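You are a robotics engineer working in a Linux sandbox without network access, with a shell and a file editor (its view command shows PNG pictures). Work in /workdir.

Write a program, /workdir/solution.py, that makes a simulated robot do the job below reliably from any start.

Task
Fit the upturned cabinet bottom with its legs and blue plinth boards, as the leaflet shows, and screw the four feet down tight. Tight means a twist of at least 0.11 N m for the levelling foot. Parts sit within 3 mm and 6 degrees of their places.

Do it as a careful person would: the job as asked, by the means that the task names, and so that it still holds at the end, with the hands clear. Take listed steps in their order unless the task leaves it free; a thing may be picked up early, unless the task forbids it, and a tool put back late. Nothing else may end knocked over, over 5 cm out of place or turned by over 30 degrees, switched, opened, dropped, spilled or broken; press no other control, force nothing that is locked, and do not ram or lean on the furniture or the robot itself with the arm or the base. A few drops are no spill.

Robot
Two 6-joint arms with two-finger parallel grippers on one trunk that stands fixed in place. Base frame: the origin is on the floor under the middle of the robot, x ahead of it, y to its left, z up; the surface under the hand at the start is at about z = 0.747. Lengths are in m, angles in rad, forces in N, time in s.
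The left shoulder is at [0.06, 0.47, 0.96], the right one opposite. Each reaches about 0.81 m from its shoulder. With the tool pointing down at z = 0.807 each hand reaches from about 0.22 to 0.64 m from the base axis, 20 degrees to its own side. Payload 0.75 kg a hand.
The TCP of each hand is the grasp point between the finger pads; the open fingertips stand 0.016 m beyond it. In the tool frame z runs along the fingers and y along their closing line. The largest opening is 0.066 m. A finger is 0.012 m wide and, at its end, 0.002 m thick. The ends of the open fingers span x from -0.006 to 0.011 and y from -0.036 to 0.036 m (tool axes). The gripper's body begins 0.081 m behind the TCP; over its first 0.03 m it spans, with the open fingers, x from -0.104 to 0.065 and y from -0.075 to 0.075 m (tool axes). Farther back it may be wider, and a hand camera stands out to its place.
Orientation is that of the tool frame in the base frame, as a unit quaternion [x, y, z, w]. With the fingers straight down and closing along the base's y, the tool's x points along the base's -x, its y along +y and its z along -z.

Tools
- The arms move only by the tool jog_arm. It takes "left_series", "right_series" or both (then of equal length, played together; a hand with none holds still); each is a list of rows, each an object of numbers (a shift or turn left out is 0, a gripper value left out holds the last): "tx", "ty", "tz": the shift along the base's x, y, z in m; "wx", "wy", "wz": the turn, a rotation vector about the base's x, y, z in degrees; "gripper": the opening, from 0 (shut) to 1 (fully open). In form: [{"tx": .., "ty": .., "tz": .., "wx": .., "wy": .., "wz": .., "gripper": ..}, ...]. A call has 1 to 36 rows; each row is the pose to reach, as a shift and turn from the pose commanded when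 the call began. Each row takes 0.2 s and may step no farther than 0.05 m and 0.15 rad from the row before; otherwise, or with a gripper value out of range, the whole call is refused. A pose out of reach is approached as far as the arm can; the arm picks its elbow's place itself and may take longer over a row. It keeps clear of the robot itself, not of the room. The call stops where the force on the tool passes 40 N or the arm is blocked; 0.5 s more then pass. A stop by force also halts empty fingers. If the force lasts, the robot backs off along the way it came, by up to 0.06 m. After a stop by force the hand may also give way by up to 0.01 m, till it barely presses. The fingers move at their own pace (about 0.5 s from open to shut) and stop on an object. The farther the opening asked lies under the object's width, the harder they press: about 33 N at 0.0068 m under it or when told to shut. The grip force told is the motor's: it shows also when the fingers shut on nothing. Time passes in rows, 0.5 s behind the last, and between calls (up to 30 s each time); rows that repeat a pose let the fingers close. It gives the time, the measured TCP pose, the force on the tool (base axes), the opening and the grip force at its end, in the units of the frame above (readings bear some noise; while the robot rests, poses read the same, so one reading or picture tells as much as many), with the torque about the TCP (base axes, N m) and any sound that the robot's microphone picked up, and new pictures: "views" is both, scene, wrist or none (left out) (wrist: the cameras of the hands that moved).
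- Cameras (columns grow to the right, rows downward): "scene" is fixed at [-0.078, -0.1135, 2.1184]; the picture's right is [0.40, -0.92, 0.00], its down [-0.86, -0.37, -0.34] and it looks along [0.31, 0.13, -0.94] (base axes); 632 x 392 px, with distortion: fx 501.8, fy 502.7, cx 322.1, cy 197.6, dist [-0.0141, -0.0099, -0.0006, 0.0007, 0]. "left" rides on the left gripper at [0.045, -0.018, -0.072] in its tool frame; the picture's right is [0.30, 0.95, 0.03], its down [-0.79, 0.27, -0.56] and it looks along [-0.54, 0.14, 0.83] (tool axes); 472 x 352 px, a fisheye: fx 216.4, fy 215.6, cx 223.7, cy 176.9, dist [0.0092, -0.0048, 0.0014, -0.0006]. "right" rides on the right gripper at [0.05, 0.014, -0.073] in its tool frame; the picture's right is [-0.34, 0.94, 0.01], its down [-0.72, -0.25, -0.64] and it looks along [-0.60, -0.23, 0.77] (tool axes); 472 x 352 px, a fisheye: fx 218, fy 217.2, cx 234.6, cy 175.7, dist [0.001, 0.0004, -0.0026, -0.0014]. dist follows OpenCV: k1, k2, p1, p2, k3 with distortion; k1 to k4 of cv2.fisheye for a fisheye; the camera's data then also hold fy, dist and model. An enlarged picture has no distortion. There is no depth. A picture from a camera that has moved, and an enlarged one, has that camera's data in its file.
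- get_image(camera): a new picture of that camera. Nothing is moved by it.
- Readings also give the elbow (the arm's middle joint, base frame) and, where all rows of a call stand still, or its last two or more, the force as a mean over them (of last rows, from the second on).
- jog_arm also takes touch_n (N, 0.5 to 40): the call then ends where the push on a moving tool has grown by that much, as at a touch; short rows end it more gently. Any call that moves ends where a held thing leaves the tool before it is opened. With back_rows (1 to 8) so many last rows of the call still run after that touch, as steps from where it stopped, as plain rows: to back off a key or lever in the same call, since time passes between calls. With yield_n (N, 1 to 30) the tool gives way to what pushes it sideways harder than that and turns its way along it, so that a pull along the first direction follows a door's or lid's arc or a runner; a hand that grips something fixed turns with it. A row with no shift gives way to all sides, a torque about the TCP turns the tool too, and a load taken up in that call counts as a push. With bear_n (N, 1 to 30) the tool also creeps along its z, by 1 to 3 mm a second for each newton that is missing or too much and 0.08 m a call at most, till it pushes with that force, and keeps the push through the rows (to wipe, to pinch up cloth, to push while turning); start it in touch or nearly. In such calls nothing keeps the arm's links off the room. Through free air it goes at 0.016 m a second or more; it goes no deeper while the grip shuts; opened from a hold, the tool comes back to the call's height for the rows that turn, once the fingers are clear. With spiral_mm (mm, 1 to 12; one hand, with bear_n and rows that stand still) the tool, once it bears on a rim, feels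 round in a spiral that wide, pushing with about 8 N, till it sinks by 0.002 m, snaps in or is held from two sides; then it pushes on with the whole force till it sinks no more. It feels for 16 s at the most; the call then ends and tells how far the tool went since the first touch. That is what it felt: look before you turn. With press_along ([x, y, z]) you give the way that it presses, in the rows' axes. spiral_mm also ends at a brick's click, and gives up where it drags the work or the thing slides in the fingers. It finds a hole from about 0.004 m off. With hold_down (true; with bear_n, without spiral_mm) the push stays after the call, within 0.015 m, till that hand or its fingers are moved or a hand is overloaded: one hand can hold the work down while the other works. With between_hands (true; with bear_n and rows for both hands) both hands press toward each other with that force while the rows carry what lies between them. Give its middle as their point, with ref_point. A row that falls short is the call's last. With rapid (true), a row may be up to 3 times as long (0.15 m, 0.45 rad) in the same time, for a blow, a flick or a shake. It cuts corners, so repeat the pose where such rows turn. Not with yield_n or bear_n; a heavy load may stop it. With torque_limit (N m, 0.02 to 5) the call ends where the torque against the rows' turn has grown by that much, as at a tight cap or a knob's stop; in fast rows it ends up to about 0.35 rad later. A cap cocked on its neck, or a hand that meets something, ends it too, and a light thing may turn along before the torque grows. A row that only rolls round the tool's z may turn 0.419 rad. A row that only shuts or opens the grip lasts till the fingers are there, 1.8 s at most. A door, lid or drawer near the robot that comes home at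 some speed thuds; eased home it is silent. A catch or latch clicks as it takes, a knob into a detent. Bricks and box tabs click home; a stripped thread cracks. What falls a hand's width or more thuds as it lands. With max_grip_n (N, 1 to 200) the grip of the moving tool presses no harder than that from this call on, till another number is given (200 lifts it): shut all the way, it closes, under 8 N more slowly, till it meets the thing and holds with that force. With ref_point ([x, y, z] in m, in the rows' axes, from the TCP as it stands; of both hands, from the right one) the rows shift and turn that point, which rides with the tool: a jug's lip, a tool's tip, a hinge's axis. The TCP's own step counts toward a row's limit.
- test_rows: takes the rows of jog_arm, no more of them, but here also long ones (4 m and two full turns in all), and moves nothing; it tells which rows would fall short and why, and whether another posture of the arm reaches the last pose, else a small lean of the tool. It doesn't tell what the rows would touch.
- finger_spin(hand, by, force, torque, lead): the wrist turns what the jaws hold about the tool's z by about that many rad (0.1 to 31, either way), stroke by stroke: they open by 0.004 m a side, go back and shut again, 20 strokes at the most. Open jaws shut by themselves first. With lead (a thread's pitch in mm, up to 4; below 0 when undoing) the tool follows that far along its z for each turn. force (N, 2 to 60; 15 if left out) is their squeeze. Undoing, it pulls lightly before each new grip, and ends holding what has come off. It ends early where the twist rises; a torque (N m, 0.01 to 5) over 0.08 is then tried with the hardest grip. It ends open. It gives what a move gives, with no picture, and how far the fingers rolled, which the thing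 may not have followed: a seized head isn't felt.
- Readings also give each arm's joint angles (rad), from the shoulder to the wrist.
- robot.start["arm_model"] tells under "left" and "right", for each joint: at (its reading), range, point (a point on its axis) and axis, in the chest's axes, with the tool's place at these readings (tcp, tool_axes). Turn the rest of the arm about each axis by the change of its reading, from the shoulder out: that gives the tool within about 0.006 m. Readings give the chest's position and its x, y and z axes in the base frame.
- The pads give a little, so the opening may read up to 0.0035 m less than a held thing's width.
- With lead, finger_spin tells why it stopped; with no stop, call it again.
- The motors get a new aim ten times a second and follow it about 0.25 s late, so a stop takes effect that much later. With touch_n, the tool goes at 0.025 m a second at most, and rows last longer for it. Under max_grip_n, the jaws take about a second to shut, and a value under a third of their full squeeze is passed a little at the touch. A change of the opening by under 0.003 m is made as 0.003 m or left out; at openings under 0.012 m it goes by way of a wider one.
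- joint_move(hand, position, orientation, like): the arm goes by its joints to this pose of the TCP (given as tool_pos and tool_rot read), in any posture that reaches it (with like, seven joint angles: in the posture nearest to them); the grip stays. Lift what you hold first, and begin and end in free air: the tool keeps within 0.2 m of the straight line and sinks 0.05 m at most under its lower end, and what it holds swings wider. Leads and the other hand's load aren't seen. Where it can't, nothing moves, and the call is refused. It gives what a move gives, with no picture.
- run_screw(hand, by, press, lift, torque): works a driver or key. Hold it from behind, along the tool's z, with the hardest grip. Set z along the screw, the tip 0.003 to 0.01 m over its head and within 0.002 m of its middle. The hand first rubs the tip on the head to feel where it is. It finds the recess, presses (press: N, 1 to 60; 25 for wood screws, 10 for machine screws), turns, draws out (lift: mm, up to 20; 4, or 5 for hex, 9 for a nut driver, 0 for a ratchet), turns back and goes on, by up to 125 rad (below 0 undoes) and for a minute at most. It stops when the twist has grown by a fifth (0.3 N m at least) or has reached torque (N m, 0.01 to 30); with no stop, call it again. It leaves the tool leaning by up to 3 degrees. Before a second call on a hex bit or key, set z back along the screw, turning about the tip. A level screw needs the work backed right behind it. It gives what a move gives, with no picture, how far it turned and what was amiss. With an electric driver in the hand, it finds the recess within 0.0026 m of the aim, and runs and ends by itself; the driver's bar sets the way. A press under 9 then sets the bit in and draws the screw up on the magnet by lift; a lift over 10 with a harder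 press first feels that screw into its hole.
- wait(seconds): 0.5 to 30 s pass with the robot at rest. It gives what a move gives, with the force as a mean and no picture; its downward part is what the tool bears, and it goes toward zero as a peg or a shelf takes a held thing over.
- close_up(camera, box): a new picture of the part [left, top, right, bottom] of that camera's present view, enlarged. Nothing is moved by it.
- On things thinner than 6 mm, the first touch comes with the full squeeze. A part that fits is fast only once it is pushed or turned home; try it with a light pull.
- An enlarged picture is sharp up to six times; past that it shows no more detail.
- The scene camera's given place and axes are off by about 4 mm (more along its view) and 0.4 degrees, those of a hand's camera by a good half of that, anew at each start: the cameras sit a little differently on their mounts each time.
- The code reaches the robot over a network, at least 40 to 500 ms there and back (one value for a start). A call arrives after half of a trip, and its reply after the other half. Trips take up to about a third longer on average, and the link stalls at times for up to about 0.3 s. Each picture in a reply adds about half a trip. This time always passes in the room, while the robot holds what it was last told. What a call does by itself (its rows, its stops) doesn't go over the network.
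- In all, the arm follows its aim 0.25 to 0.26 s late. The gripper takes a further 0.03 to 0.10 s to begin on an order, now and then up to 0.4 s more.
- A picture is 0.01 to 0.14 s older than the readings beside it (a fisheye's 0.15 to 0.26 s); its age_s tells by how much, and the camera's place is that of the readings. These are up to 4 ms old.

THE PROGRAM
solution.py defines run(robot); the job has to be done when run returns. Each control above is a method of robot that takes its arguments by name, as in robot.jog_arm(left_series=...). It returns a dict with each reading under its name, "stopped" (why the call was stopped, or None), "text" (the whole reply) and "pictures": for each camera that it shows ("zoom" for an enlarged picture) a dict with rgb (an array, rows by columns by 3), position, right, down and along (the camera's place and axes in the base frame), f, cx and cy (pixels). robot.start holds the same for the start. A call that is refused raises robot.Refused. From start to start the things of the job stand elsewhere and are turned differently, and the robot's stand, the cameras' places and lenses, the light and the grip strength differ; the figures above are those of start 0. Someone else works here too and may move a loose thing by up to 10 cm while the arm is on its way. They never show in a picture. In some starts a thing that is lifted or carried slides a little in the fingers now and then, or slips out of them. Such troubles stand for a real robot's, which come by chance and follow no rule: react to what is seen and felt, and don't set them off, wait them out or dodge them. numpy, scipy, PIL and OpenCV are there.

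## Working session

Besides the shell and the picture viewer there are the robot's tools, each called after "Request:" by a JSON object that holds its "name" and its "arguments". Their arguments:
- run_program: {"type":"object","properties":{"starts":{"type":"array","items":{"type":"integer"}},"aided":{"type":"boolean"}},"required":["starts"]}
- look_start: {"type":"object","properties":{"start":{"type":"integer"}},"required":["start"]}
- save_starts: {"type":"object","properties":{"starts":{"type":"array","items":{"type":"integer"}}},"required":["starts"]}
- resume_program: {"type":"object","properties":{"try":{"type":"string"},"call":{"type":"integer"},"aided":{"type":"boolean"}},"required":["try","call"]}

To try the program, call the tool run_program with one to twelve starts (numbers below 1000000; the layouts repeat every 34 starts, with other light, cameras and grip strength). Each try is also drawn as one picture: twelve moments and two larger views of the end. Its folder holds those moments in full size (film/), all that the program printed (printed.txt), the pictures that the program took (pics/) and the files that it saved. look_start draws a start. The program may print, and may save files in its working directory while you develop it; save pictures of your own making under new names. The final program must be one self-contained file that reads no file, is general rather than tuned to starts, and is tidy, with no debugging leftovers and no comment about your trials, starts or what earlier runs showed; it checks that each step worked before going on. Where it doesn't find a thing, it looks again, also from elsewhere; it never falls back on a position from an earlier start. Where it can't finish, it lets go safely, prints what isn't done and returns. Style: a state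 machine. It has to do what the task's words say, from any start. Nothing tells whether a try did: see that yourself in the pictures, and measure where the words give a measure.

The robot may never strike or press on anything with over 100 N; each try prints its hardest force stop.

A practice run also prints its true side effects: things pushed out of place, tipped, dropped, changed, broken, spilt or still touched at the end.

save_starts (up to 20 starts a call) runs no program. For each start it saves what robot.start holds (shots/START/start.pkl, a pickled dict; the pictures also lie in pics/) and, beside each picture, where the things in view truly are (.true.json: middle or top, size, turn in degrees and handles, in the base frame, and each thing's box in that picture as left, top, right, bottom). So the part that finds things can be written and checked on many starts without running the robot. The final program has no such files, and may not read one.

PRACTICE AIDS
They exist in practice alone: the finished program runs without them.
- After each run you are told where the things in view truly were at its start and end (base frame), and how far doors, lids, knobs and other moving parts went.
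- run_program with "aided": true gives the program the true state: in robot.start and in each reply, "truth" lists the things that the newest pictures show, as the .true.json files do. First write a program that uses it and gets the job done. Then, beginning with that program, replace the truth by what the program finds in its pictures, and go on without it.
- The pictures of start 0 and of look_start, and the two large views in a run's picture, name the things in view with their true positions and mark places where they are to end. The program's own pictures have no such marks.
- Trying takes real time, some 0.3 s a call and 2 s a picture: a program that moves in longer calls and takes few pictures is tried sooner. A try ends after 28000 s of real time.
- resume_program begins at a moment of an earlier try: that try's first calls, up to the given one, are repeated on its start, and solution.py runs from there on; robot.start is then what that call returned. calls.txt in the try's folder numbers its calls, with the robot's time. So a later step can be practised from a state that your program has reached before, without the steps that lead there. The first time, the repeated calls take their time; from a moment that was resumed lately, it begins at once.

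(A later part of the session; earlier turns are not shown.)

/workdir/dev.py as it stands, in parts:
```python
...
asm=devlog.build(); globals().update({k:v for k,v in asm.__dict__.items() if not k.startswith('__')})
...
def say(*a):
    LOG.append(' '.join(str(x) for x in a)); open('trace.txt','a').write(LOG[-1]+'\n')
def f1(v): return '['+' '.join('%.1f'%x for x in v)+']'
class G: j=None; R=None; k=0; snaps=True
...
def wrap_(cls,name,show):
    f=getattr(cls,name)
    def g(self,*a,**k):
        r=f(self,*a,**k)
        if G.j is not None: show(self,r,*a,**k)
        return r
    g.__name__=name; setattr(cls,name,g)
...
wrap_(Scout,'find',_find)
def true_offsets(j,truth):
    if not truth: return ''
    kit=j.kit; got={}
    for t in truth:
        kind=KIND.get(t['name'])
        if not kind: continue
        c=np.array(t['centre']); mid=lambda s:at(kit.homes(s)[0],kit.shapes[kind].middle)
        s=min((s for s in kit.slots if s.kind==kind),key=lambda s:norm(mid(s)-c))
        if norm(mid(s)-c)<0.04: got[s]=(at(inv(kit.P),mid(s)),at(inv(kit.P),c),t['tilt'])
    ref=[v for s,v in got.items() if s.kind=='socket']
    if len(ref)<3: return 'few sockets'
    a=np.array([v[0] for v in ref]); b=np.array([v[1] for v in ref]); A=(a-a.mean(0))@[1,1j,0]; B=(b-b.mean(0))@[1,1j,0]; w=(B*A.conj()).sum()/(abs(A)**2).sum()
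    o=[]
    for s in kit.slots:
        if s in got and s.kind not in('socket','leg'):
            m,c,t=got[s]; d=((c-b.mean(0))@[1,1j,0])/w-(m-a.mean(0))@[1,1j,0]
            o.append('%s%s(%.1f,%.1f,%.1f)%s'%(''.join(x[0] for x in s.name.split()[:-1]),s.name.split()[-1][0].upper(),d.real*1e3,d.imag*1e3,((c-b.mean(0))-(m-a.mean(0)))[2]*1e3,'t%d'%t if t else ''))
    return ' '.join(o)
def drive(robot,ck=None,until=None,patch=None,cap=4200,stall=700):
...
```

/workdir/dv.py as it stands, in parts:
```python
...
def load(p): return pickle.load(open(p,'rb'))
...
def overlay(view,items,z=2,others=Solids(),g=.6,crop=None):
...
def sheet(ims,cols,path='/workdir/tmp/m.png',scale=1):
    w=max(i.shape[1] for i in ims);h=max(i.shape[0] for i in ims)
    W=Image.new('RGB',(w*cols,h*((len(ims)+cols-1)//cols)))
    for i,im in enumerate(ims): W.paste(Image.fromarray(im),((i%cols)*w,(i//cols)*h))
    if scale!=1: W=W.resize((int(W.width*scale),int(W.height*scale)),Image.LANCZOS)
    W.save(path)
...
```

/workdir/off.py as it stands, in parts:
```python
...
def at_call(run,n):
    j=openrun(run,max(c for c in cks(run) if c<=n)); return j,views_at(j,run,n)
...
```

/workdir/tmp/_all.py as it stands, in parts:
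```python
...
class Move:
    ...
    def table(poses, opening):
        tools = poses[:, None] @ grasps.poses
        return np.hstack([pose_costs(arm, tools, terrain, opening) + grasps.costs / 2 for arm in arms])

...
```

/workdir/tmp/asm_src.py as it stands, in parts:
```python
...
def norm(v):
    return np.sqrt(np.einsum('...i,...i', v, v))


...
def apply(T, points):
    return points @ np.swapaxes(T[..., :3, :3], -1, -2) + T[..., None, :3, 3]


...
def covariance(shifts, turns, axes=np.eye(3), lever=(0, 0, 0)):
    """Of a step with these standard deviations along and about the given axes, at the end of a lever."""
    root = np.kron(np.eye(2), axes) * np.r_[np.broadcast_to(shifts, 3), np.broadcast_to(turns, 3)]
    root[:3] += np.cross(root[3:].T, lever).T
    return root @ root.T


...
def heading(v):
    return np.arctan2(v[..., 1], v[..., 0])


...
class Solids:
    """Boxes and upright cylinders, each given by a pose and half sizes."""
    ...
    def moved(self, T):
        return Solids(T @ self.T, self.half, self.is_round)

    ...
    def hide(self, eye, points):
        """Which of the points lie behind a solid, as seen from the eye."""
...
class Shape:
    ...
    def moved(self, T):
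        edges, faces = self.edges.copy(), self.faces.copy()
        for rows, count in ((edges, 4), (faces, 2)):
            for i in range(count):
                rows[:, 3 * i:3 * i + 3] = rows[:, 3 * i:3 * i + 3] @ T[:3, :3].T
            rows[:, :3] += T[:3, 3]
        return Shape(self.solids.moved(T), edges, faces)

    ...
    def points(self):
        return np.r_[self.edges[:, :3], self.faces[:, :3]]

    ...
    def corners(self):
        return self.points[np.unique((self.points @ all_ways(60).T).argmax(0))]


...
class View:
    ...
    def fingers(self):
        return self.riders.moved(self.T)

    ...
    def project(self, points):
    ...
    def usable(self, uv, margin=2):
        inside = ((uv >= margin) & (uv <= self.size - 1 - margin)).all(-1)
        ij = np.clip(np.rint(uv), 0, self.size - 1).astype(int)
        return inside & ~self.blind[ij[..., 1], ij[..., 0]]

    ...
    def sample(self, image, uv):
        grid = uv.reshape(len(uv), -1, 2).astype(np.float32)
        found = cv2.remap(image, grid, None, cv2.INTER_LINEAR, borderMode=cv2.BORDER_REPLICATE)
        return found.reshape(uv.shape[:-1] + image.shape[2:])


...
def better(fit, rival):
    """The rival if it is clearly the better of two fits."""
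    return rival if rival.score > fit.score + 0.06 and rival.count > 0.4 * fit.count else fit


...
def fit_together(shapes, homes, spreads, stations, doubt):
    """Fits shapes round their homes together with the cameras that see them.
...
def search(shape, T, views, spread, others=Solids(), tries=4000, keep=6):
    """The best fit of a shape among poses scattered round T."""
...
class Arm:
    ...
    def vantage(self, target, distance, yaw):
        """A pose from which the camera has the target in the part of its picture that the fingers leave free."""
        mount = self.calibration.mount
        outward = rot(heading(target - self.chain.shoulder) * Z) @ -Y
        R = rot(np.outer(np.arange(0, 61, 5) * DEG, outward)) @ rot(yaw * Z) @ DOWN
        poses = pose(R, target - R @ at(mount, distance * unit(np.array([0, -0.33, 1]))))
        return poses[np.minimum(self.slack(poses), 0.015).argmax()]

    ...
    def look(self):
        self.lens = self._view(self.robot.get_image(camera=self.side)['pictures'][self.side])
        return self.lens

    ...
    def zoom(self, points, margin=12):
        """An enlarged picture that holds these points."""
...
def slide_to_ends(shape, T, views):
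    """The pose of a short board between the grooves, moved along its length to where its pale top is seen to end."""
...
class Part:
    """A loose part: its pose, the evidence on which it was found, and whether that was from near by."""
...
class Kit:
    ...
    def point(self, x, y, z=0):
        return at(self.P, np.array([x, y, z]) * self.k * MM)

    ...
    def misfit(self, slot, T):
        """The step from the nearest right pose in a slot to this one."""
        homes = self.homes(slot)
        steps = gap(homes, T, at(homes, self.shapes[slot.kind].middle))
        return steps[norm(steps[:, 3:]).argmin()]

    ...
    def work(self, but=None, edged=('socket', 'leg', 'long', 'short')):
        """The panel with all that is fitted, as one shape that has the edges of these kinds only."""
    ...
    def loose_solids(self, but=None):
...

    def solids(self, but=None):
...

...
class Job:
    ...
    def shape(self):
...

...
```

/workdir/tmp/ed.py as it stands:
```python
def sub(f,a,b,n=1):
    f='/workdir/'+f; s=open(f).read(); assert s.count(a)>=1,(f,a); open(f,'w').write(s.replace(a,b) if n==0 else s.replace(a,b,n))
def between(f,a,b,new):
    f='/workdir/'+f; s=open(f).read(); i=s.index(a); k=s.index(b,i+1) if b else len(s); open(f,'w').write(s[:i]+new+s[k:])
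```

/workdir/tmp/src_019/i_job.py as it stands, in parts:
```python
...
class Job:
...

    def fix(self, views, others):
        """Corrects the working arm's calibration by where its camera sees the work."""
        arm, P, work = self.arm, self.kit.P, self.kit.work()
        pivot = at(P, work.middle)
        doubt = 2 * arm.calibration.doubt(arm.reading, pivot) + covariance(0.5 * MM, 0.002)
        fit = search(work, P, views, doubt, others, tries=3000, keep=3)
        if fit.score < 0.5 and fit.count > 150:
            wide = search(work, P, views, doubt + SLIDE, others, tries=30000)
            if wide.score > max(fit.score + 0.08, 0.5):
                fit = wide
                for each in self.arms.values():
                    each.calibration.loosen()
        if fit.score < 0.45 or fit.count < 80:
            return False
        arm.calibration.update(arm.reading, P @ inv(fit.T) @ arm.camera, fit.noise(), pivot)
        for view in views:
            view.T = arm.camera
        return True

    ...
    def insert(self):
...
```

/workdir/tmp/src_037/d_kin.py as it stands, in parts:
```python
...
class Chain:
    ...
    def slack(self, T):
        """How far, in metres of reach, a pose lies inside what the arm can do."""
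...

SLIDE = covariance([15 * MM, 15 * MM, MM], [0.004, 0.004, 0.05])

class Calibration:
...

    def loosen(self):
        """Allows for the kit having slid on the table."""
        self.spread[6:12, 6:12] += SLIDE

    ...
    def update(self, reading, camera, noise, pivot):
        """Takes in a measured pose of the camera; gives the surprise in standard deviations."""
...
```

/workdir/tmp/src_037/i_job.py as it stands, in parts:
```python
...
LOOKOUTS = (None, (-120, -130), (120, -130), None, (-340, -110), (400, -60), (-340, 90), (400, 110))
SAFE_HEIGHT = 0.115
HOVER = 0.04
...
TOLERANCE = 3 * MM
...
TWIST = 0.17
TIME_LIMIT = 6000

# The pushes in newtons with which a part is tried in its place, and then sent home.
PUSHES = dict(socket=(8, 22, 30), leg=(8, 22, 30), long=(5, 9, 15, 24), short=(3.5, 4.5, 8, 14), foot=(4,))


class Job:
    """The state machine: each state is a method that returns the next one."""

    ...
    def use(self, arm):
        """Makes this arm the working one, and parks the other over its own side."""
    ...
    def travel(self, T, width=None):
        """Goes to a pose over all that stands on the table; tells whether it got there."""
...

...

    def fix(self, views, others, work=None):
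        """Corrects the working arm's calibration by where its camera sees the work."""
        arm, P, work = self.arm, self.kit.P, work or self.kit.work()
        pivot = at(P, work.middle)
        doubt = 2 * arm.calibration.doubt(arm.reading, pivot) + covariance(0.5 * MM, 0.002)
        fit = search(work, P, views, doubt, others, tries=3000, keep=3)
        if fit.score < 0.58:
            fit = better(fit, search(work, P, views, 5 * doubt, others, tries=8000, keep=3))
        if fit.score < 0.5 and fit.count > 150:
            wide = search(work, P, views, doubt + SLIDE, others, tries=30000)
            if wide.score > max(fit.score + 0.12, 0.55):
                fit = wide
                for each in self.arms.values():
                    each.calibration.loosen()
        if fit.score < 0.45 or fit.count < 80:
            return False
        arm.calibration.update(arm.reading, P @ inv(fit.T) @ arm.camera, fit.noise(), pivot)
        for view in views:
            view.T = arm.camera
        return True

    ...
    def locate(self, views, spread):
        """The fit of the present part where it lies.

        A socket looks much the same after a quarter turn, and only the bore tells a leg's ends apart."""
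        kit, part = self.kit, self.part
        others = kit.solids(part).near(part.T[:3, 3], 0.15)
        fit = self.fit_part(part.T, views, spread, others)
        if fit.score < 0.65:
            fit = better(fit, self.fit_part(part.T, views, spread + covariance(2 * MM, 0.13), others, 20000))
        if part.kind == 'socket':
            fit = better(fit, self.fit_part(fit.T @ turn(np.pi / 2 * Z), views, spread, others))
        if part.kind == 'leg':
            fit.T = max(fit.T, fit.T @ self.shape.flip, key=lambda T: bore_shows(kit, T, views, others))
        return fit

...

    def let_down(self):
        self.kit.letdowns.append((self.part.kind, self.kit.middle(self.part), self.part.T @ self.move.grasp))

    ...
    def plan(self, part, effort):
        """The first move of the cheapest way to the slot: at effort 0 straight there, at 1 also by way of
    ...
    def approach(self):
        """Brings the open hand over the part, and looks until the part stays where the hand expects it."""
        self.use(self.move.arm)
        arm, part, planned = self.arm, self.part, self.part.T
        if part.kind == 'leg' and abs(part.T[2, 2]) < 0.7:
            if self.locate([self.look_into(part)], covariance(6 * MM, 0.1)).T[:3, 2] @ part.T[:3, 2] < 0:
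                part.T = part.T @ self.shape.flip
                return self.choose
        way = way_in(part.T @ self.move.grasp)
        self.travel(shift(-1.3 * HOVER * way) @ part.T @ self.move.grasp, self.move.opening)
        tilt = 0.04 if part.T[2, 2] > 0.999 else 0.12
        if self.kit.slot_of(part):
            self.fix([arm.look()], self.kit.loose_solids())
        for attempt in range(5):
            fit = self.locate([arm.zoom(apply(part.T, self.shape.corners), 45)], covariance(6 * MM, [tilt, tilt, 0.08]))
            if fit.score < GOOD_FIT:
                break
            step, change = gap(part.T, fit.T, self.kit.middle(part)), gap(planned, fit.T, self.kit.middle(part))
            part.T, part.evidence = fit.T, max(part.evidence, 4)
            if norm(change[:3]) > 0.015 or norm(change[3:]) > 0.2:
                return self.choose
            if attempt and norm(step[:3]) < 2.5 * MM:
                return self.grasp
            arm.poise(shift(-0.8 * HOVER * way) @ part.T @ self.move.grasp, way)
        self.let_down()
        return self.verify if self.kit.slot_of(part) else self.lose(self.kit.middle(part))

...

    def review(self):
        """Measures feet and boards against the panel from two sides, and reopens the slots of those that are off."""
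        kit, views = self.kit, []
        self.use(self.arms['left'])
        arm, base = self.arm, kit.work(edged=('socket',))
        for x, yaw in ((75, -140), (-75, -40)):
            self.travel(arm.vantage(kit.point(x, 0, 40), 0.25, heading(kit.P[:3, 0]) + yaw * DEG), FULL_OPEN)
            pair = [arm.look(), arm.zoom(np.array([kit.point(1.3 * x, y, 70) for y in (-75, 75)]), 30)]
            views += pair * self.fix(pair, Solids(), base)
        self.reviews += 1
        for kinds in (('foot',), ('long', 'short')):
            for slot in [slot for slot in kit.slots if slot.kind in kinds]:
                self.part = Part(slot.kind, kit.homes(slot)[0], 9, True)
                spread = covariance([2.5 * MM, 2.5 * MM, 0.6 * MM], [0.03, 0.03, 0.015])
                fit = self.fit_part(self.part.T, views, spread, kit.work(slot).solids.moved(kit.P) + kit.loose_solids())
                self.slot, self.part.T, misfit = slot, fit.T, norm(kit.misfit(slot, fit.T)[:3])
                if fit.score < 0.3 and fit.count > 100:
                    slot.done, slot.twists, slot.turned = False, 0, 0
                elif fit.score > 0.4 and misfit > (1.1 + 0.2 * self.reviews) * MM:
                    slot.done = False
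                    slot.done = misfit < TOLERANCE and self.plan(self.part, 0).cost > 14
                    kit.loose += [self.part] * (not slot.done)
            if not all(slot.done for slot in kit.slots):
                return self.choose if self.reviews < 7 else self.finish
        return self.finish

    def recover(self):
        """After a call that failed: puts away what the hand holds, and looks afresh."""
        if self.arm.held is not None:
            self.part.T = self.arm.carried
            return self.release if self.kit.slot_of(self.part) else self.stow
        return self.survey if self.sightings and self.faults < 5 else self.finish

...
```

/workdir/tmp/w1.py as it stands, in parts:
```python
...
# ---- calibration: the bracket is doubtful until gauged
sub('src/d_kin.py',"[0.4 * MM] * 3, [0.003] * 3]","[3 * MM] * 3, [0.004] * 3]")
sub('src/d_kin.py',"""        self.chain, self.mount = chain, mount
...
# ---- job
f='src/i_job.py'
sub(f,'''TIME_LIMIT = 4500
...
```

```bash
cd /workdir && cat tmp/q24.py; python tmp/q24.py 037_start47 1246 1335 foot,short | cut -c1-200
```

```text
import sys; sys.path.insert(0,'/workdir')
from off import *
run=sys.argv[1]; L=log(run); last=None
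for n in range(int(sys.argv[2]),int(sys.argv[3])+1):
    name,k,r=L[n]
    if name=='get_image':
        s=' | '.join('%s %s y%d t%d'%(KIND[t['name']][:2],','.join('%d'%round(c*1e3) for c in t['centre']),t['yaw'],t['tilt']) for t in r['truth'] if KIND.get(t['name']) in sys.argv[4].split(','))
        print(n,s)
1248 sh 471,-68,809 y171 t0 | sh 507,140,809 y-9 t0 | fo 441,-29,845 y38 t0 | fo 466,111,845 y112 t2 | fo 512,-40,845 y-162 t0 | fo 541,100,846 y69 t5
1265 sh 475,-74,809 y171 t0 | sh 506,137,809 y-8 t0 | fo 445,-34,845 y38 t0 | fo 464,107,846 y112 t4 | fo 516,-46,845 y-162 t0 | fo 539,94,845 y69 t1
1268 sh 475,-74,809 y171 t0 | sh 506,137,809 y-8 t0 | fo 445,-34,845 y38 t0 | fo 464,107,846 y112 t4 | fo 516,-46,845 y-162 t0 | fo 539,94,845 y69 t1
1282 sh 475,-73,809 y171 t0 | sh 507,137,809 y-8 t0 | fo 445,-33,845 y38 t0 | fo 466,107,846 y112 t3 | fo 516,-46,845 y-162 t0 | fo 540,94,845 y69 t0
1285 sh 475,-73,809 y171 t0 | sh 507,137,809 y-8 t0 | fo 445,-33,845 y38 t0 | fo 466,107,846 y112 t3 | fo 516,-46,845 y-162 t0 | fo 540,94,845 y69 t0
1300 sh 475,-73,809 y171 t0 | sh 507,137,809 y-8 t0 | fo 445,-33,845 y38 t0 | fo 466,107,846 y112 t3 | fo 516,-45,845 y-162 t0 | fo 540,94,845 y69 t0
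1303 sh 475,-73,809 y171 t0 | sh 507,137,809 y-8 t0 | fo 445,-33,845 y38 t0 | fo 466,107,846 y112 t3 | fo 516,-45,845 y-162 t0 | fo 540,94,845 y69 t0
1317 sh 474,-73,809 y171 t0 | sh 507,137,809 y-8 t0 | fo 445,-33,845 y38 t0 | fo 466,107,846 y112 t2 | fo 516,-45,845 y-162 t0 | fo 539,95,845 y69 t0
1320 sh 474,-73,809 y171 t0 | sh 507,137,809 y-8 t0 | fo 445,-33,845 y38 t0 | fo 466,107,846 y112 t2 | fo 516,-45,845 y-162 t0 | fo 539,95,845 y69 t0
1334 sh 474,-73,809 y171 t0 | sh 507,137,809 y-8 t0 | fo 445,-33,845 y38 t0 | fo 466,107,845 y111 t2 | fo 516,-45,845 y-162 t0 | fo 539,95,845 y69 t0
```

```bash
cd /workdir && cat > tmp/q30.py <<'EOF'
import sys; sys.path.insert(0,'/workdir')
from off import *
run=sys.argv[1]
for n in map(int,sys.argv[2:]):
    j,vs=at_call(run,n); kit=j.kit; arm=j.arm; work=kit.work(); P=kit.P; pivot=at(P,work.middle)
    doubt=2*arm.calibration.doubt(arm.reading,pivot)+covariance(.5*MM,.002); o=kit.loose_solids()
    print(n,np.sqrt(np.diag(doubt))*U)
    for nm,d,t in (('near',doubt,3000),('med',5*doubt,8000),('slide/9',2*doubt+SLIDE/9,8000),('wide',doubt+SLIDE,30000)):
        f=search(work,P,vs,d,o,tries=t,keep=3); print('   ',nm,'%.2f'%f.score,f1(gap(P,f.T,pivot)*U))
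EOF
python tmp/q30.py 037_start47 1248 1266 1268 1283 1301 1335
python - <<'EOF'
import re,glob,numpy as np
r=[]
for f in glob.glob('/workdir/runs/037*/trace.txt'):
    for m in re.finditer(r'see work (\S+) (\d+) \[(.*)\] #(\d+)',open(f).read()):
        if int(m[4])>25: r.append([float(m[1]),int(m[2]),np.hypot(*map(float,m[3].split()[:2]))])
r=np.array(r); print(len(r)); print(np.quantile(r[:,0],[.05,.1,.25,.5,.75])); print(np.quantile(r[r[:,0]>.55,2],[.5,.75,.9,.95,.99]))
EOF
```

```text
1248 [2.19 2.12 1.69 0.38 0.39 0.44]
    near 0.57 [1.9 -0.5 0.2 -0.1 -0.3 0.0]
    med 0.58 [1.2 -0.1 -0.3 -0.1 -0.1 -0.1]
    slide/9 0.58 [2.6 -0.7 0.4 -0.1 -0.0 0.2]
    wide 0.59 [2.7 -0.7 0.3 -0.0 0.0 0.3]
1266 [0.73 0.72 0.7  0.19 0.19 0.19]
    near 0.61 [0.1 -0.2 0.1 -0.1 -0.0 -0.0]
    med 0.62 [0.0 -0.2 0.3 -0.2 -0.1 -0.1]
    slide/9 0.62 [0.0 -0.2 0.2 -0.1 -0.1 -0.1]
    wide 0.62 [0.0 -0.2 0.2 -0.1 -0.1 -0.1]
1268 [2.29 2.22 1.81 0.38 0.39 0.45]
    near 0.59 [3.4 -4.3 0.7 -0.6 -0.5 0.4]
    med 0.61 [3.5 -4.4 0.6 -0.5 -0.5 0.5]
    slide/9 0.61 [3.4 -4.3 0.5 -0.1 -0.2 0.5]
    wide 0.61 [3.4 -4.3 0.5 -0.0 -0.1 0.5]
1283 [0.71 0.7  0.7  0.19 0.2  0.18]
    near 0.61 [0.2 -0.2 -0.0 0.0 0.0 0.0]
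    med 0.64 [0.8 -0.7 1.2 0.5 -0.5 -0.2]
    slide/9 0.61 [0.2 -0.2 -0.0 0.1 0.1 0.1]
    wide 0.61 [0.2 -0.2 -0.0 0.1 0.1 0.1]
1301 [0.7  0.68 0.69 0.18 0.2  0.18]
    near 0.63 [0.2 -0.2 0.1 0.0 0.0 0.0]
    med 0.64 [0.8 -0.6 1.2 0.4 -0.4 -0.1]
    slide/9 0.63 [0.2 -0.2 0.1 0.1 0.1 0.0]
    wide 0.63 [0.3 -0.2 0.1 0.1 0.1 0.0]
1335 [0.73 0.72 0.71 0.19 0.19 0.18]
    near 0.62 [0.1 -0.1 0.0 0.0 -0.0 0.0]
    med 0.66 [0.4 -0.4 0.5 0.2 -0.4 -0.2]
    slide/9 0.62 [0.2 -0.2 0.1 0.1 -0.1 -0.0]
    wide 0.64 [0.4 -0.4 0.5 0.1 -0.2 -0.1]
853
[0.55 0.57 0.6  0.66 0.7 ]
[0.53851648 0.82462113 1.42126704 1.78156569 3.45144198]
```

```bash
cd /workdir && cat > tmp/e4.py <<'EOF'
from ed import *
sub('src/d_kin.py','''    def loosen(self):
        """Allows for the kit having slid on the table."""
        self.spread[6:12, 6:12] += SLIDE''','''    def loosen(self, distance):
        """Allows for the kit having slid about so far on the table."""
        self.spread[6:12, 6:12] += slide(distance)''')
sub('src/d_kin.py','''SLIDE = covariance([15 * MM, 15 * MM, MM], [0.004, 0.004, 0.05])''','''def slide(distance):
    """The covariance of a thing that has slid about so far on level ground."""
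    return distance ** 2 * covariance([1, 1, 0.07], [0.27, 0.27, 3.3])''')
between('src/i_job.py','''        doubt = 2 * arm.calibration.doubt(arm.reading, pivot) + covariance(0.5 * MM, 0.002)''','''        arm.calibration.update(arm.reading, P @ inv''','''        doubt = 2 * arm.calibration.doubt(arm.reading, pivot) + covariance(0.5 * MM, 0.002)
        fit = search(work, P, views, doubt + slide(1.5 * MM), others, tries=4000, keep=3)
        if fit.score < 0.58:
            fit = better(fit, search(work, P, views, 5 * doubt + slide(3 * MM), others, tries=10000, keep=3))
        if fit.score < 0.5 and fit.count > 150:
            wide = search(work, P, views, doubt + slide(15 * MM), others, tries=30000)
            fit = wide if wide.score > max(fit.score + 0.12, 0.55) else fit
        if fit.score < 0.45 or fit.count < 80:
            return False
        for each in self.arms.values():
            each.calibration.loosen(2 * max(norm(gap(P, fit.T, pivot)[:2]) - 2 * MM, 0) * (fit.score > 0.53))
''')
sub('src/i_job.py','''        if part.kind == 'leg':
            fit.T = max(''','''        if part.kind == 'short' and (abs(kit.misfit(self.slot, fit.T)[:3]) < [7 * MM, 7 * MM, 2 * MM]).all():
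            fit.T = slide_to_ends(self.shape, fit.T, views)
        if part.kind == 'leg':
            fit.T = max(''')
sub('src/i_job.py','''            if norm(change[:3]) > 0.015 or norm(change[3:]) > 0.2:
''','''            if norm(change[:3]) > 0.015 or norm(change[3:]) > 0.2 or arm.slack(part.T @ self.move.grasp) < -3 * MM:
''')
between('src/i_job.py','    def review(self):','    def recover(self):','''    def review(self):
        """Measures the finished work, and reopens the slots of the feet that are off, or else those of the boards."""
        kit, fits = self.kit, self.measure()
        self.reviews += 1
        for kind in ('foot', 'long', 'short'):
            for self.slot in [slot for slot in kit.slots if slot.kind == kind]:
                slot, fit = self.slot, fits[self.slot]
                self.part, misfit = Part(kind, fit.T, 9, True), norm(kit.misfit(slot, fit.T)[:3])
                if fit.score < 0.3 and fit.count > 100:
                    slot.done, slot.twists, slot.turned = False, 0, 0
                elif fit.score > 0.4 and misfit > (1.4 + 0.15 * self.reviews) * MM:
                    slot.done = False
                    slot.done = misfit < TOLERANCE and (self.reviews == REVIEWS or self.plan(self.part, 0).cost > 14)
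                    kit.loose += [self.part] * (not slot.done)
            if not all(slot.done for slot in kit.slots):
                return self.choose if self.reviews < REVIEWS else self.finish
        return self.finish

''')
sub('src/i_job.py','''    def let_down(self):''','''    def measure(self):
        """The fits of all fitted parts against the panel, from views over three of its sides."""
        kit, stations = self.kit, []
        for side, x, y, yaw in CHECKPOINTS:
            self.use(self.arms[side])
            arm = self.arm
            self.travel(arm.vantage(kit.point(x, y, 40), 0.25, heading(kit.P[:3, 0]) + yaw * DEG), FULL_OPEN)
            stations.append([arm.look()] + [
                arm.zoom(np.array([kit.point(135 * i, 88 * j), kit.point(50 * i, 10 * j, 85)]), 25)
                for i in (-1, 1) for j in (-1, 1) if i * x + j * y > 0])
            self.fix(stations[-1], Solids())
        kinds, homes = [slot.kind for slot in kit.slots], [kit.homes(slot)[0] for slot in kit.slots]
        plays = [covariance(np.array(PLAY[kind][:3]) * MM, PLAY[kind][3:], T[:3, :3]) for kind, T in zip(kinds, homes)]
        fits = fit_together([kit.shapes[kind] for kind in ['panel'] + kinds], [kit.P] + homes,
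                            [covariance(1e-6, 1e-6)] + plays, stations, covariance(3 * MM, 0.01))[1:]
        for kind, fit in zip(kinds, fits):
            if kind == 'short':
                fit.T = slide_to_ends(kit.shapes[kind], fit.T, sum(stations, []))
        return dict(zip(kit.slots, fits))

    def let_down(self):''')
sub('src/i_job.py','''SAFE_HEIGHT = 0.115''','''# Arm, point looked at (mm on the panel) and turn of the view, for measuring the finished work.
CHECKPOINTS = (('right', -115, 0, 0), ('left', 0, 70, -90), ('left', 115, 0, -180))
SAFE_HEIGHT = 0.115''')
sub('src/i_job.py','''TIME_LIMIT = 6000
''','''TIME_LIMIT = 6000
REVIEWS = 8

# How far a fitted part may be expected off its place: millimetres along its axes, and radians about them.
PLAY = dict(socket=(0.3, 0.3, 0.2, 0.01, 0.01, 0.01), leg=(1.2, 1.2, 0.2, 0.03, 0.03, 0.03),
            long=(1.5, 1.5, 0.1, 0.006, 0.001, 0.012), short=(1.5, 1.5, 0.1, 0.006, 0.002, 0.02),
            foot=(2.5, 2.5, 0.3, 0.03, 0.03, 0.2))
''')
sub('src/i_job.py','''    def fix(self, views, others, work=None):''','''    def fix(self, views, others):''')
sub('src/i_job.py','''work or self.kit.work()''','''self.kit.work()''')
sub('dev.py',"def true_offsets","""def _measure(j,r):
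    kit=j.kit; say('    MEAS',' '.join('%s%s(%.1f,%.1f,%.1f)%s'%(''.join(x[0] for x in s.name.split()[:-1]),s.name.split()[-1][0].upper(),*(kit.misfit(s,f.T)[:3]@kit.P[:3,:3]*1e3),'' if f.score>.5 else 's%.2f'%f.score) for s,f in r.items() if s.kind not in('socket','leg')))
wrap_(Job,'measure',_measure)
_ft=asm.fit_together
def ft_(*a):
    j,G.j=G.j,None
    if j is not None: pickle.dump((j,a,G.R.truth),open('meas%d.pkl'%G.R.n,'wb'))
    r=_ft(*a); G.j=j; return r
asm.fit_together=ft_
def true_offsets""")
EOF
cd tmp && python e4.py && cd .. && python tmp/lint.py | grep -v unused; cat > solution.py <<'EOF'
import sys; sys.path.insert(0,'/workdir')
from dev import *
def run(robot):
    drive(robot,'037_start47/ck1237.pkl',cap=7000,stall=1200)
EOF
```

```text
undefined x in top
undefined y in top
unknown attrs {'joint_move'}
never used set() lines 2377 longest 128
```

Request:
{"name": "resume_program", "arguments": {"try": "037_start47", "call": 1237, "aided": true}}

```text
start 47: the program ran to its end; ended at 2598 s after 75 calls; force stops 0; side effects: none; picture: runs/038_start47/film.png
truly, at the start (base frame, m): leg socket middle [0.37, 0.167, 0.78], turned -116.0 degrees; square leg middle [0.332, -0.131, 0.797], turned 81.0 degrees; leg socket middle [0.355, 0.083, 0.78], turned -91.0 degrees; square leg middle [0.394, -0.14, 0.797], turned 81.0 degrees; leg socket middle [0.344, 0.007, 0.78], turned 91.0 degrees; square leg middle [0.576, -0.123, 0.795], turned 142.0 degrees; leg socket middle [0.315, -0.079, 0.779], turned -153.0 degrees; square leg middle [0.517, -0.159, 0.797], turned 81.0 degrees; long plinth board middle [0.482, 0.221, 0.795], turned -8.0 degrees; short plinth board middle [0.345, -0.266, 0.795], turned 171.0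 degrees; long plinth board middle [0.574, 0.37, 0.795], turned -136.0 degrees; short plinth board middle [0.496, -0.29, 0.795], turned 171.0 degrees; levelling foot middle [0.439, -0.251, 0.775], turned -9.0 degrees; levelling foot middle [0.337, -0.327, 0.763], turned -148.0 degrees; levelling foot middle [0.596, -0.246, 0.763], turned -159.0 degrees; levelling foot middle [0.507, -0.227, 0.778], turned 24.0 degrees
truly, at the end (base frame, m): leg socket middle [0.463, 0.112, 0.783], turned -99.0 degrees; square leg middle [0.535, 0.1, 0.813], turned 171.0 degrees; leg socket middle [0.535, 0.1, 0.783], turned 81.0 degrees; square leg middle [0.512, -0.04, 0.813], turned 81.0 degrees; leg socket middle [0.512, -0.04, 0.783], turned 80.0 degrees; square leg middle [0.441, -0.029, 0.813], turned 170.0 degrees; leg socket middle [0.441, -0.029, 0.783], turned -100.0 degrees; square leg middle [0.463, 0.111, 0.813], turned 81.0 degrees; long plinth board middle [0.443, 0.043, 0.809], turned -99.0 degrees; short plinth board middle [0.471, -0.068, 0.809], turned 171.0 degrees; long plinth board middle [0.532, 0.029, 0.809], turned 80.0 degrees; short plinth board middle [0.503, 0.141, 0.809], turned -9.0 degrees; levelling foot middle [0.441, -0.029, 0.845], turned 38.0 degrees; levelling foot middle [0.463, 0.111, 0.845], turned 113.0 degrees; levelling foot middle [0.512, -0.04, 0.845], turned -162.0 degrees; levelling foot middle [0.535, 0.1, 0.845], turned 69.0 degrees
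16 done; reviews 2 real 209 flB(0.3,0.4,0.2) nlB(0.1,0.2,0.2) lsB(-0.0,1.6,0.2) rsB(1.3,0.1,0.2) flF(-0.2,-0.3,-0.1) frF(0.2,0.3,-0.1) nlF(-0.8,0.2,-0.1) nrF(-0.2,-0.3,-0.1)
```

```bash
cd /workdir; grep -v "^CHOOSE\|^GRASP\|^RELEASE" runs/038_start47/trace.txt | cut -c1-200; cat > tmp/rv4.py <<'EOF'
import sys; sys.path.insert(0,'/workdir')
from off import *
j,a,truth=load(sys.argv[1])
fits=fit_together(*a); ims=[]
for v in sum(a[3],[]):
    alls=sum((s.solids.moved(f.T) for s,f in zip(a[0],fits)),Solids())
    ims.append(cv2.resize(overlay(v,[(s,f.T,(255,0,0)) for s,f in zip(a[0],fits)],z=2,others=alls),None,fx=.62,fy=.62,interpolation=cv2.INTER_AREA))
sheet(ims,3)
EOF
python tmp/rv4.py $(ls /workdir/runs/038_start47/meas*.pkl | head -1)
```

```text
REVIEW #1237 t=2405 real=0 
     see work 0.57 2411 [-0.2 0.7 -0.7 -0.2 -0.1 -0.2] #1241
     see work 0.58 2410 [-0.5 0.8 -0.7 -0.2 -0.2 -0.2] #1241
     see work 0.55 1852 [0.8 1.2 -0.1 0.2 -0.1 -0.2] #1248
     see work 0.55 1851 [0.7 0.6 0.2 0.3 -0.1 -0.2] #1248
     see work 0.50 2415 [2.0 -0.8 -0.8 -0.2 0.1 -0.4] #1252
     see work 0.49 2320 [1.5 -1.2 -2.1 -0.2 0.4 -0.1] #1252
     see work 0.49 2320 [1.4 -1.2 -2.0 -0.2 0.3 -0.1] #1252
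    MEAS flB(0.7,-1.6,-0.0) nlB(-0.2,-0.7,-0.0) lsB(0.6,-1.8,-0.0) rsB(0.3,0.5,-0.0) flF(0.1,-6.7,0.2) frF(0.3,0.2,0.1) nlF(0.1,-2.1,0.1) nrF(-0.3,0.2,-0.1)
    TRUE flB(0.8,-1.3,-0.5) nlB(0.2,-1.1,-0.5) lsB(0.1,-1.7,-0.5) rsB(0.6,0.2,-0.5) flF(1.2,-5.7,0.1)t5 frF(-0.1,0.3,-0.9) nlF(-0.1,-1.9,-0.9)t2 nrF(-0.8,0.1,-0.9)
APPROACH #1252 t=2441 real=53 far left foot left cost 0.0 final True lean 15/17 at [544.2 104.9 842.9]
     see work 0.57 541 [0.7 0.1 0.3 -0.1 -0.1 0.2] #1254
     see work 0.59 545 [1.7 0.3 -0.3 -0.1 -0.0 0.2] #1254
     see foot 0.64 186 [-0.3 1.1 0.7 -0.2 2.1 -1.7] #1255
     see foot 0.71 186 [-0.9 0.8 1.3 -0.0 3.7 -1.3] #1255
APPROACH #1255 t=2470 real=71 far left foot left cost 0.0 final True lean 15/20 at [543.3 105.7 844.2]
     see work 0.57 540 [0.6 -0.2 -0.4 -0.0 0.0 0.0] #1257
     see work 0.58 538 [0.9 0.0 -0.9 -0.0 0.1 0.1] #1257
     see foot 0.71 186 [-0.6 0.2 0.3 -0.2 0.3 -1.2] #1258
     see foot 0.73 191 [0.3 0.0 0.3 0.1 -0.2 -1.1] #1262
    grip 0.0 -> 38.9 F [4.2 -3.2 0.9] [0.6 -0.1 5.2 -0.1 -0.1 0.2]
CENTRE #1265 t=2484 real=83 
    press 3 to 0.0 [-0.1 0.1 2.5 -0.1 0.1 0.1] F [-0.4 1.7 2.2] load 3.7 #1270
    centred [-0.1 0.1 2.5 -0.1 0.1 0.1] F [-0.4 1.7 2.2]
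    grip 49.4 -> 48.8 F [4.7 -3.1 -0.1] 
VERIFY #1273 t=2494 real=108 
     see work 0.67 958 [-0.2 0.4 0.7 -0.1 0.1 -0.2] #1275
     see foot 0.74 372 [-0.2 -0.1 -2.6 -0.7 0.7 -0.3] #1275
    TRUE flB(0.0,0.2,0.2) nlB(-0.1,0.3,0.2) lsB(0.1,1.5,0.2) rsB(0.7,0.2,0.2) flF(-0.3,-0.5,-0.1) frF(-0.3,0.2,-0.1) nlF(0.2,0.3,-0.1) nrF(-0.6,-0.1,-0.1)
    misfit [-0.3 0.1 0.3 -0.6 0.6 4.1] True
APPROACH #1275 t=2494 real=111 near left foot left cost 0.0 final True lean 0/1 at [467.3 117.0 842.8]
     see work 0.66 644 [-0.2 0.1 0.3 0.0 -0.1 0.1] #1277
     see foot 0.77 180 [-1.8 0.1 0.6 -0.1 -0.5 0.5] #1278
     see foot 0.78 180 [0.1 0.2 0.2 -0.1 -0.0 0.6] #1282
    grip 0.0 -> 38.1 F [-2.9 4.3 2.7] [1.2 -0.7 0.9 -0.1 0.0 0.1]
CENTRE #1284 t=2509 real=123 
    press 3 to 0.0 [-0.0 -0.3 0.7 -0.2 0.2 -0.1] F [0.2 -0.4 9.7] load 3.8 #1287
    centred [-0.0 -0.3 0.7 -0.2 0.2 -0.1] F [0.2 -0.4 9.7]
    grip 49.4 -> 48.8 F [0.4 -0.4 -0.6] 
VERIFY #1290 t=2516 real=136 
     see work 0.66 953 [-0.1 -0.2 1.1 0.0 -0.3 0.1] #1292
     see foot 0.75 356 [0.5 -0.4 -0.3 -0.1 0.2 0.3] #1292
    TRUE flB(0.3,0.4,0.2) nlB(0.1,0.2,0.2) lsB(-0.0,1.6,0.2) rsB(1.3,0.1,0.2) flF(-0.2,-0.3,-0.1) frF(0.2,0.3,-0.1) nlF(-0.8,0.2,-0.1) nrF(-0.2,-0.3,-0.1)
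    misfit [0.8 -0.4 0.6 -0.5 0.0 5.0] True
REVIEW #1292 t=2516 real=138 
     see work 0.63 2422 [-0.1 0.8 -1.3 -0.2 -0.0 -0.1] #1299
     see work 0.59 1886 [0.7 1.1 -0.2 0.1 0.1 0.2] #1306
     see work 0.60 2270 [-0.5 -0.2 0.1 0.0 0.0 0.0] #1310
    MEAS flB(0.4,0.1,-0.0) nlB(0.3,0.3,-0.0) lsB(0.5,1.5,-0.0) rsB(0.1,1.9,-0.0) flF(-0.0,-0.1,0.1) frF(0.0,-0.1,0.1) nlF(-0.2,-0.2,0.1) nrF(-0.2,0.0,-0.0)
    TRUE flB(0.3,0.4,0.2) nlB(0.1,0.2,0.2) lsB(-0.0,1.6,0.2) rsB(1.3,0.1,0.2) flF(-0.2,-0.3,-0.1) frF(0.2,0.3,-0.1) nlF(-0.8,0.2,-0.1) nrF(-0.2,-0.3,-0.1)
FINISH #1310 t=2569 real=194 
```

View /workdir/tmp/m.png

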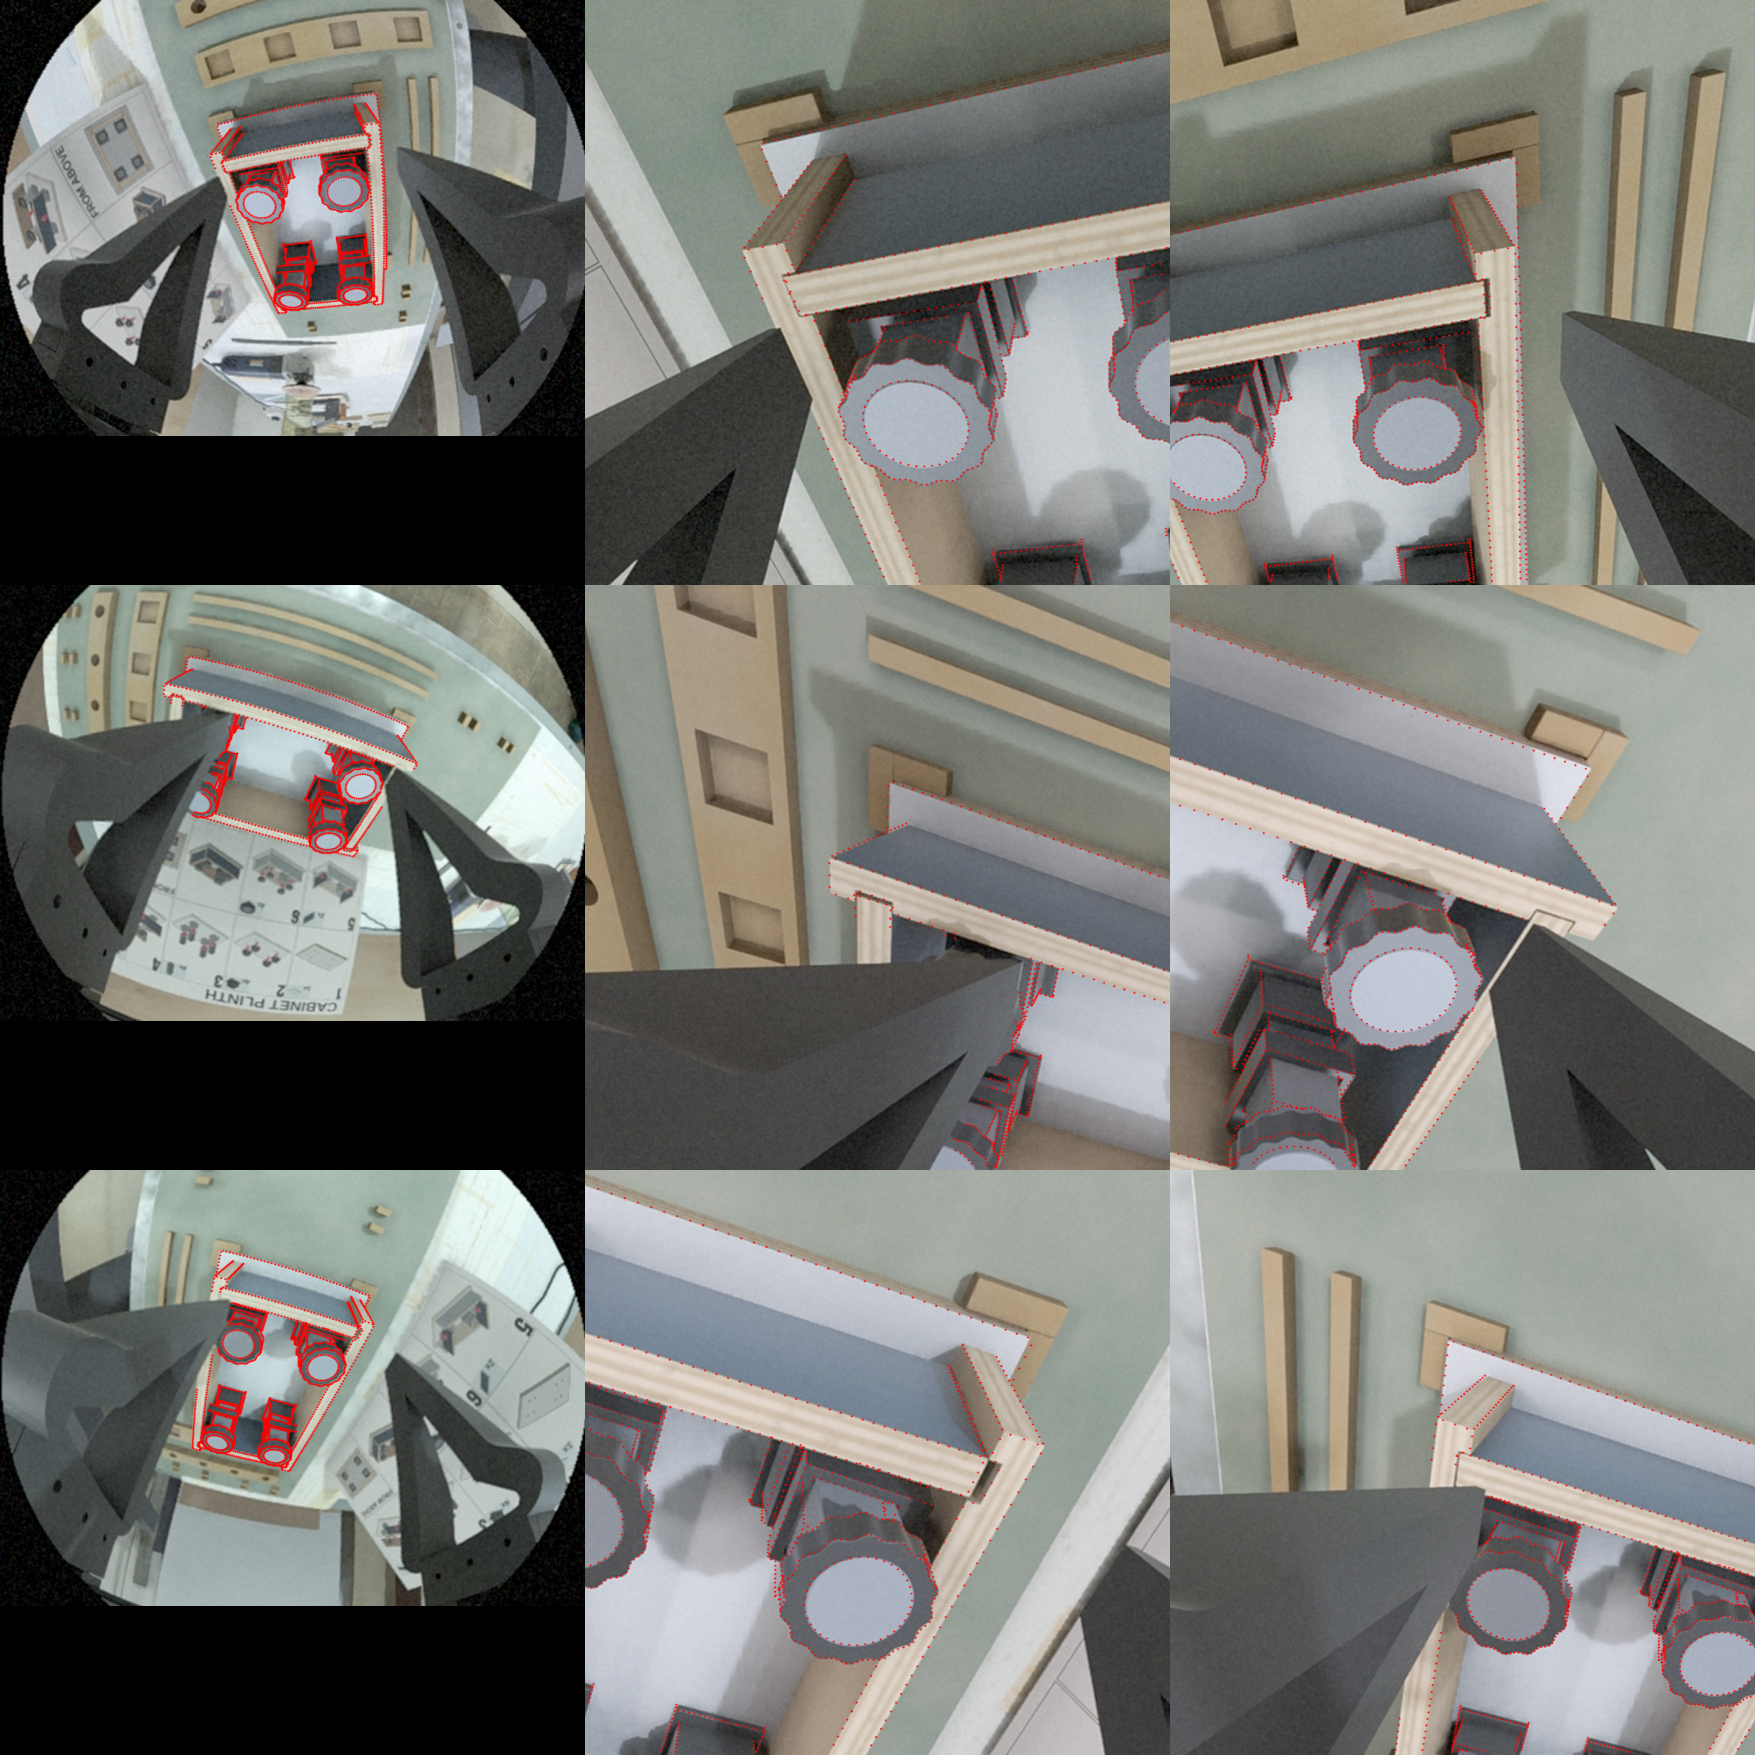

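```bash
cd /workdir && cat > tmp/rv5.py <<'EOF'
import sys; sys.path.insert(0,'/workdir')
from off import *
rows=[]
for f in sys.argv[1:]:
    j,a,truth=load(f); fits=fit_together(*a); views=sum(a[3],[]); kit=j.kit; sh=kit.shapes['short']; x,y,z=sh.corners.max(0)
    for i in (11,12):
        T=fits[i].T; print(f1(kit.misfit(kit.slots[i-1],T)[:3]@kit.P[:3,:3]*1e3),f1(kit.misfit(kit.slots[i-1],slide_to_ends(sh,T,views))[:3]@kit.P[:3,:3]*1e3))
        row=[]
        for end in (-1,1):
            u,v=np.meshgrid(np.arange(-50,51)*.1*MM+end*x,np.arange(-80,81)*.1*MM); pts=apply(T,np.stack([u,v,0*u+z],-1).reshape(-1,3))
            for view in views:
                uv=view.project(pts)
                if view.usable(uv).all() and not view.fingers.hide(view.eye,pts[[8130]])[0]:
                    im=view.sample(view.tone,uv.reshape(161,101,2)).astype(np.uint8).copy(); im[::8,50]=(255,0,0); im[:,0]=0; row.append(im)
            row.append(np.zeros((161,20,3),np.uint8))
        rows.append(np.hstack(row))
sheet(rows,1)
EOF
python tmp/rv5.py /workdir/runs/038_start47/meas*.pkl
```

```text
[0.6 -0.6 -0.0] [0.6 -1.8 -0.0]
[0.3 0.3 -0.0] [0.3 0.5 -0.0]
[0.5 -0.7 -0.0] [0.5 1.5 -0.0]
[0.1 -0.3 -0.0] [0.1 1.9 -0.0]
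```

View /workdir/tmp/m.png

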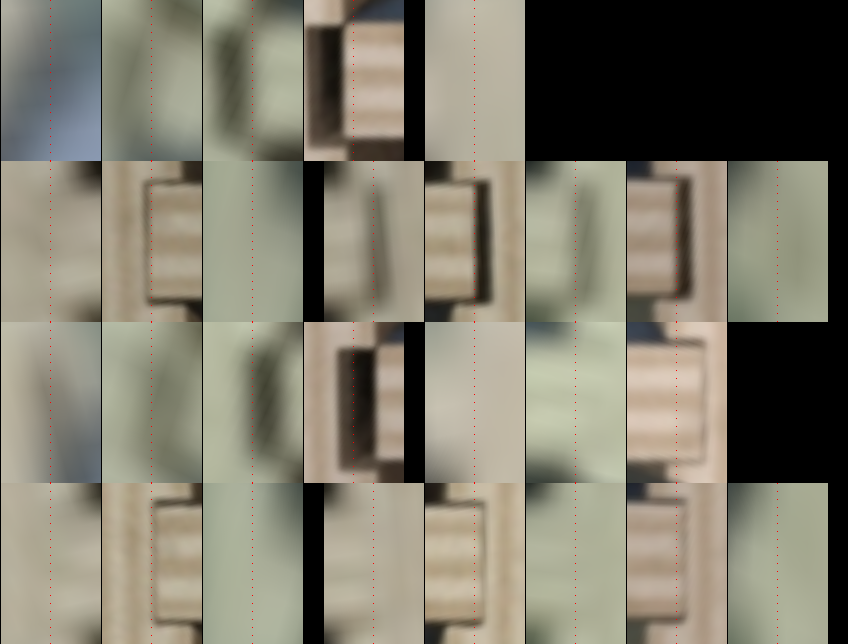

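```bash
cd /workdir && cat > tmp/e5.py <<'EOF'
from ed import *
between('src/g_find.py','''    contrast = -norm(poses[:, :3, 3] - T[:3, 3])''','''        inside, outside =''','''    contrast = -norm(poses[:, :3, 3] - T[:3, 3]) / 0.02
    for view in [view for view in views if not view.fisheye]:
        uv = view.project(points)
        hidden = view.fingers.hide(view.eye, points.reshape(-1, 3)).reshape(points.shape[:2])
        clear = (view.usable(uv) & ~hidden).all(0)
''')
EOF
cd tmp && python e5.py && cd .. && python tmp/rv5.py /workdir/runs/038_start47/meas*.pkl; python tmp/rv3.py 1 | grep -v "min score" | cut -c1-6,26-46 | paste - - | head -17
```

```text
[0.6 -0.6 -0.0] [0.6 -1.8 -0.0]
[0.3 0.3 -0.0] [0.3 0.5 -0.0]
[0.5 -0.7 -0.0] [0.5 1.3 -0.0]
[0.1 -0.3 -0.0] [0.1 0.1 -0.0]
 true  -0.9,-2.9  0.7, 0.4 	 new    0.0,-2.0  0.0, 1.3 
 true   0.1,-1.2  1.0, 0.6 	 new   -0.1,-1.1  0.0, 0.8 
 true  -1.1, 0.7  1.0, 0.6 	 new    0.1,-0.2  0.1, 0.7 
 true  -0.8,-2.9 -0.1,-0.5 	 new   -0.6,-2.6 -0.3,-0.1 
 true  -1.2,-0.2  0.0,-0.6 	 new   -0.8,-1.0 -0.5, 0.0 
 true  -0.3,-1.8 -0.4, 1.2 	 new    0.5,-1.5  0.3, 1.8 
 true   1.1, 3.6  0.4, 1.1 	 new    1.0, 1.7  0.1, 0.7 
 true   1.2, 2.6  0.4, 1.1 	 new    0.9, 1.2  0.2, 0.9 
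 true  -0.9,-1.7  1.5, 0.2 	 new    0.4,-0.5  0.5, 0.5 
 true   0.7, 2.6  1.3, 0.8 	 new    1.2, 1.6  0.7, 0.1 
 true   0.1,-1.0 -0.1, 0.4 	 new    0.3,-0.3  0.3, 0.8 
 true   0.3, 1.4 -0.2, 0.6 	 new    0.3, 0.9  0.2, 0.5 
 true   0.1,-0.2  1.0,-0.1 	 new    0.5,-0.8  1.1, 0.5 
 true   0.0,-0.3  0.9, 0.5 	 new    0.2,-0.7  0.3, 0.8 
 true  -0.2,-0.7  0.6, 1.6 	 new   -0.4,-0.2 -0.3, 1.7 
 true  -0.7, 2.5  0.4, 1.4 	 new   -0.1, 1.8 -0.1, 0.8 
 true  -1.2,-0.5  0.3, 1.2 	 new   -0.8, 0.8 -0.0, 0.9 
```

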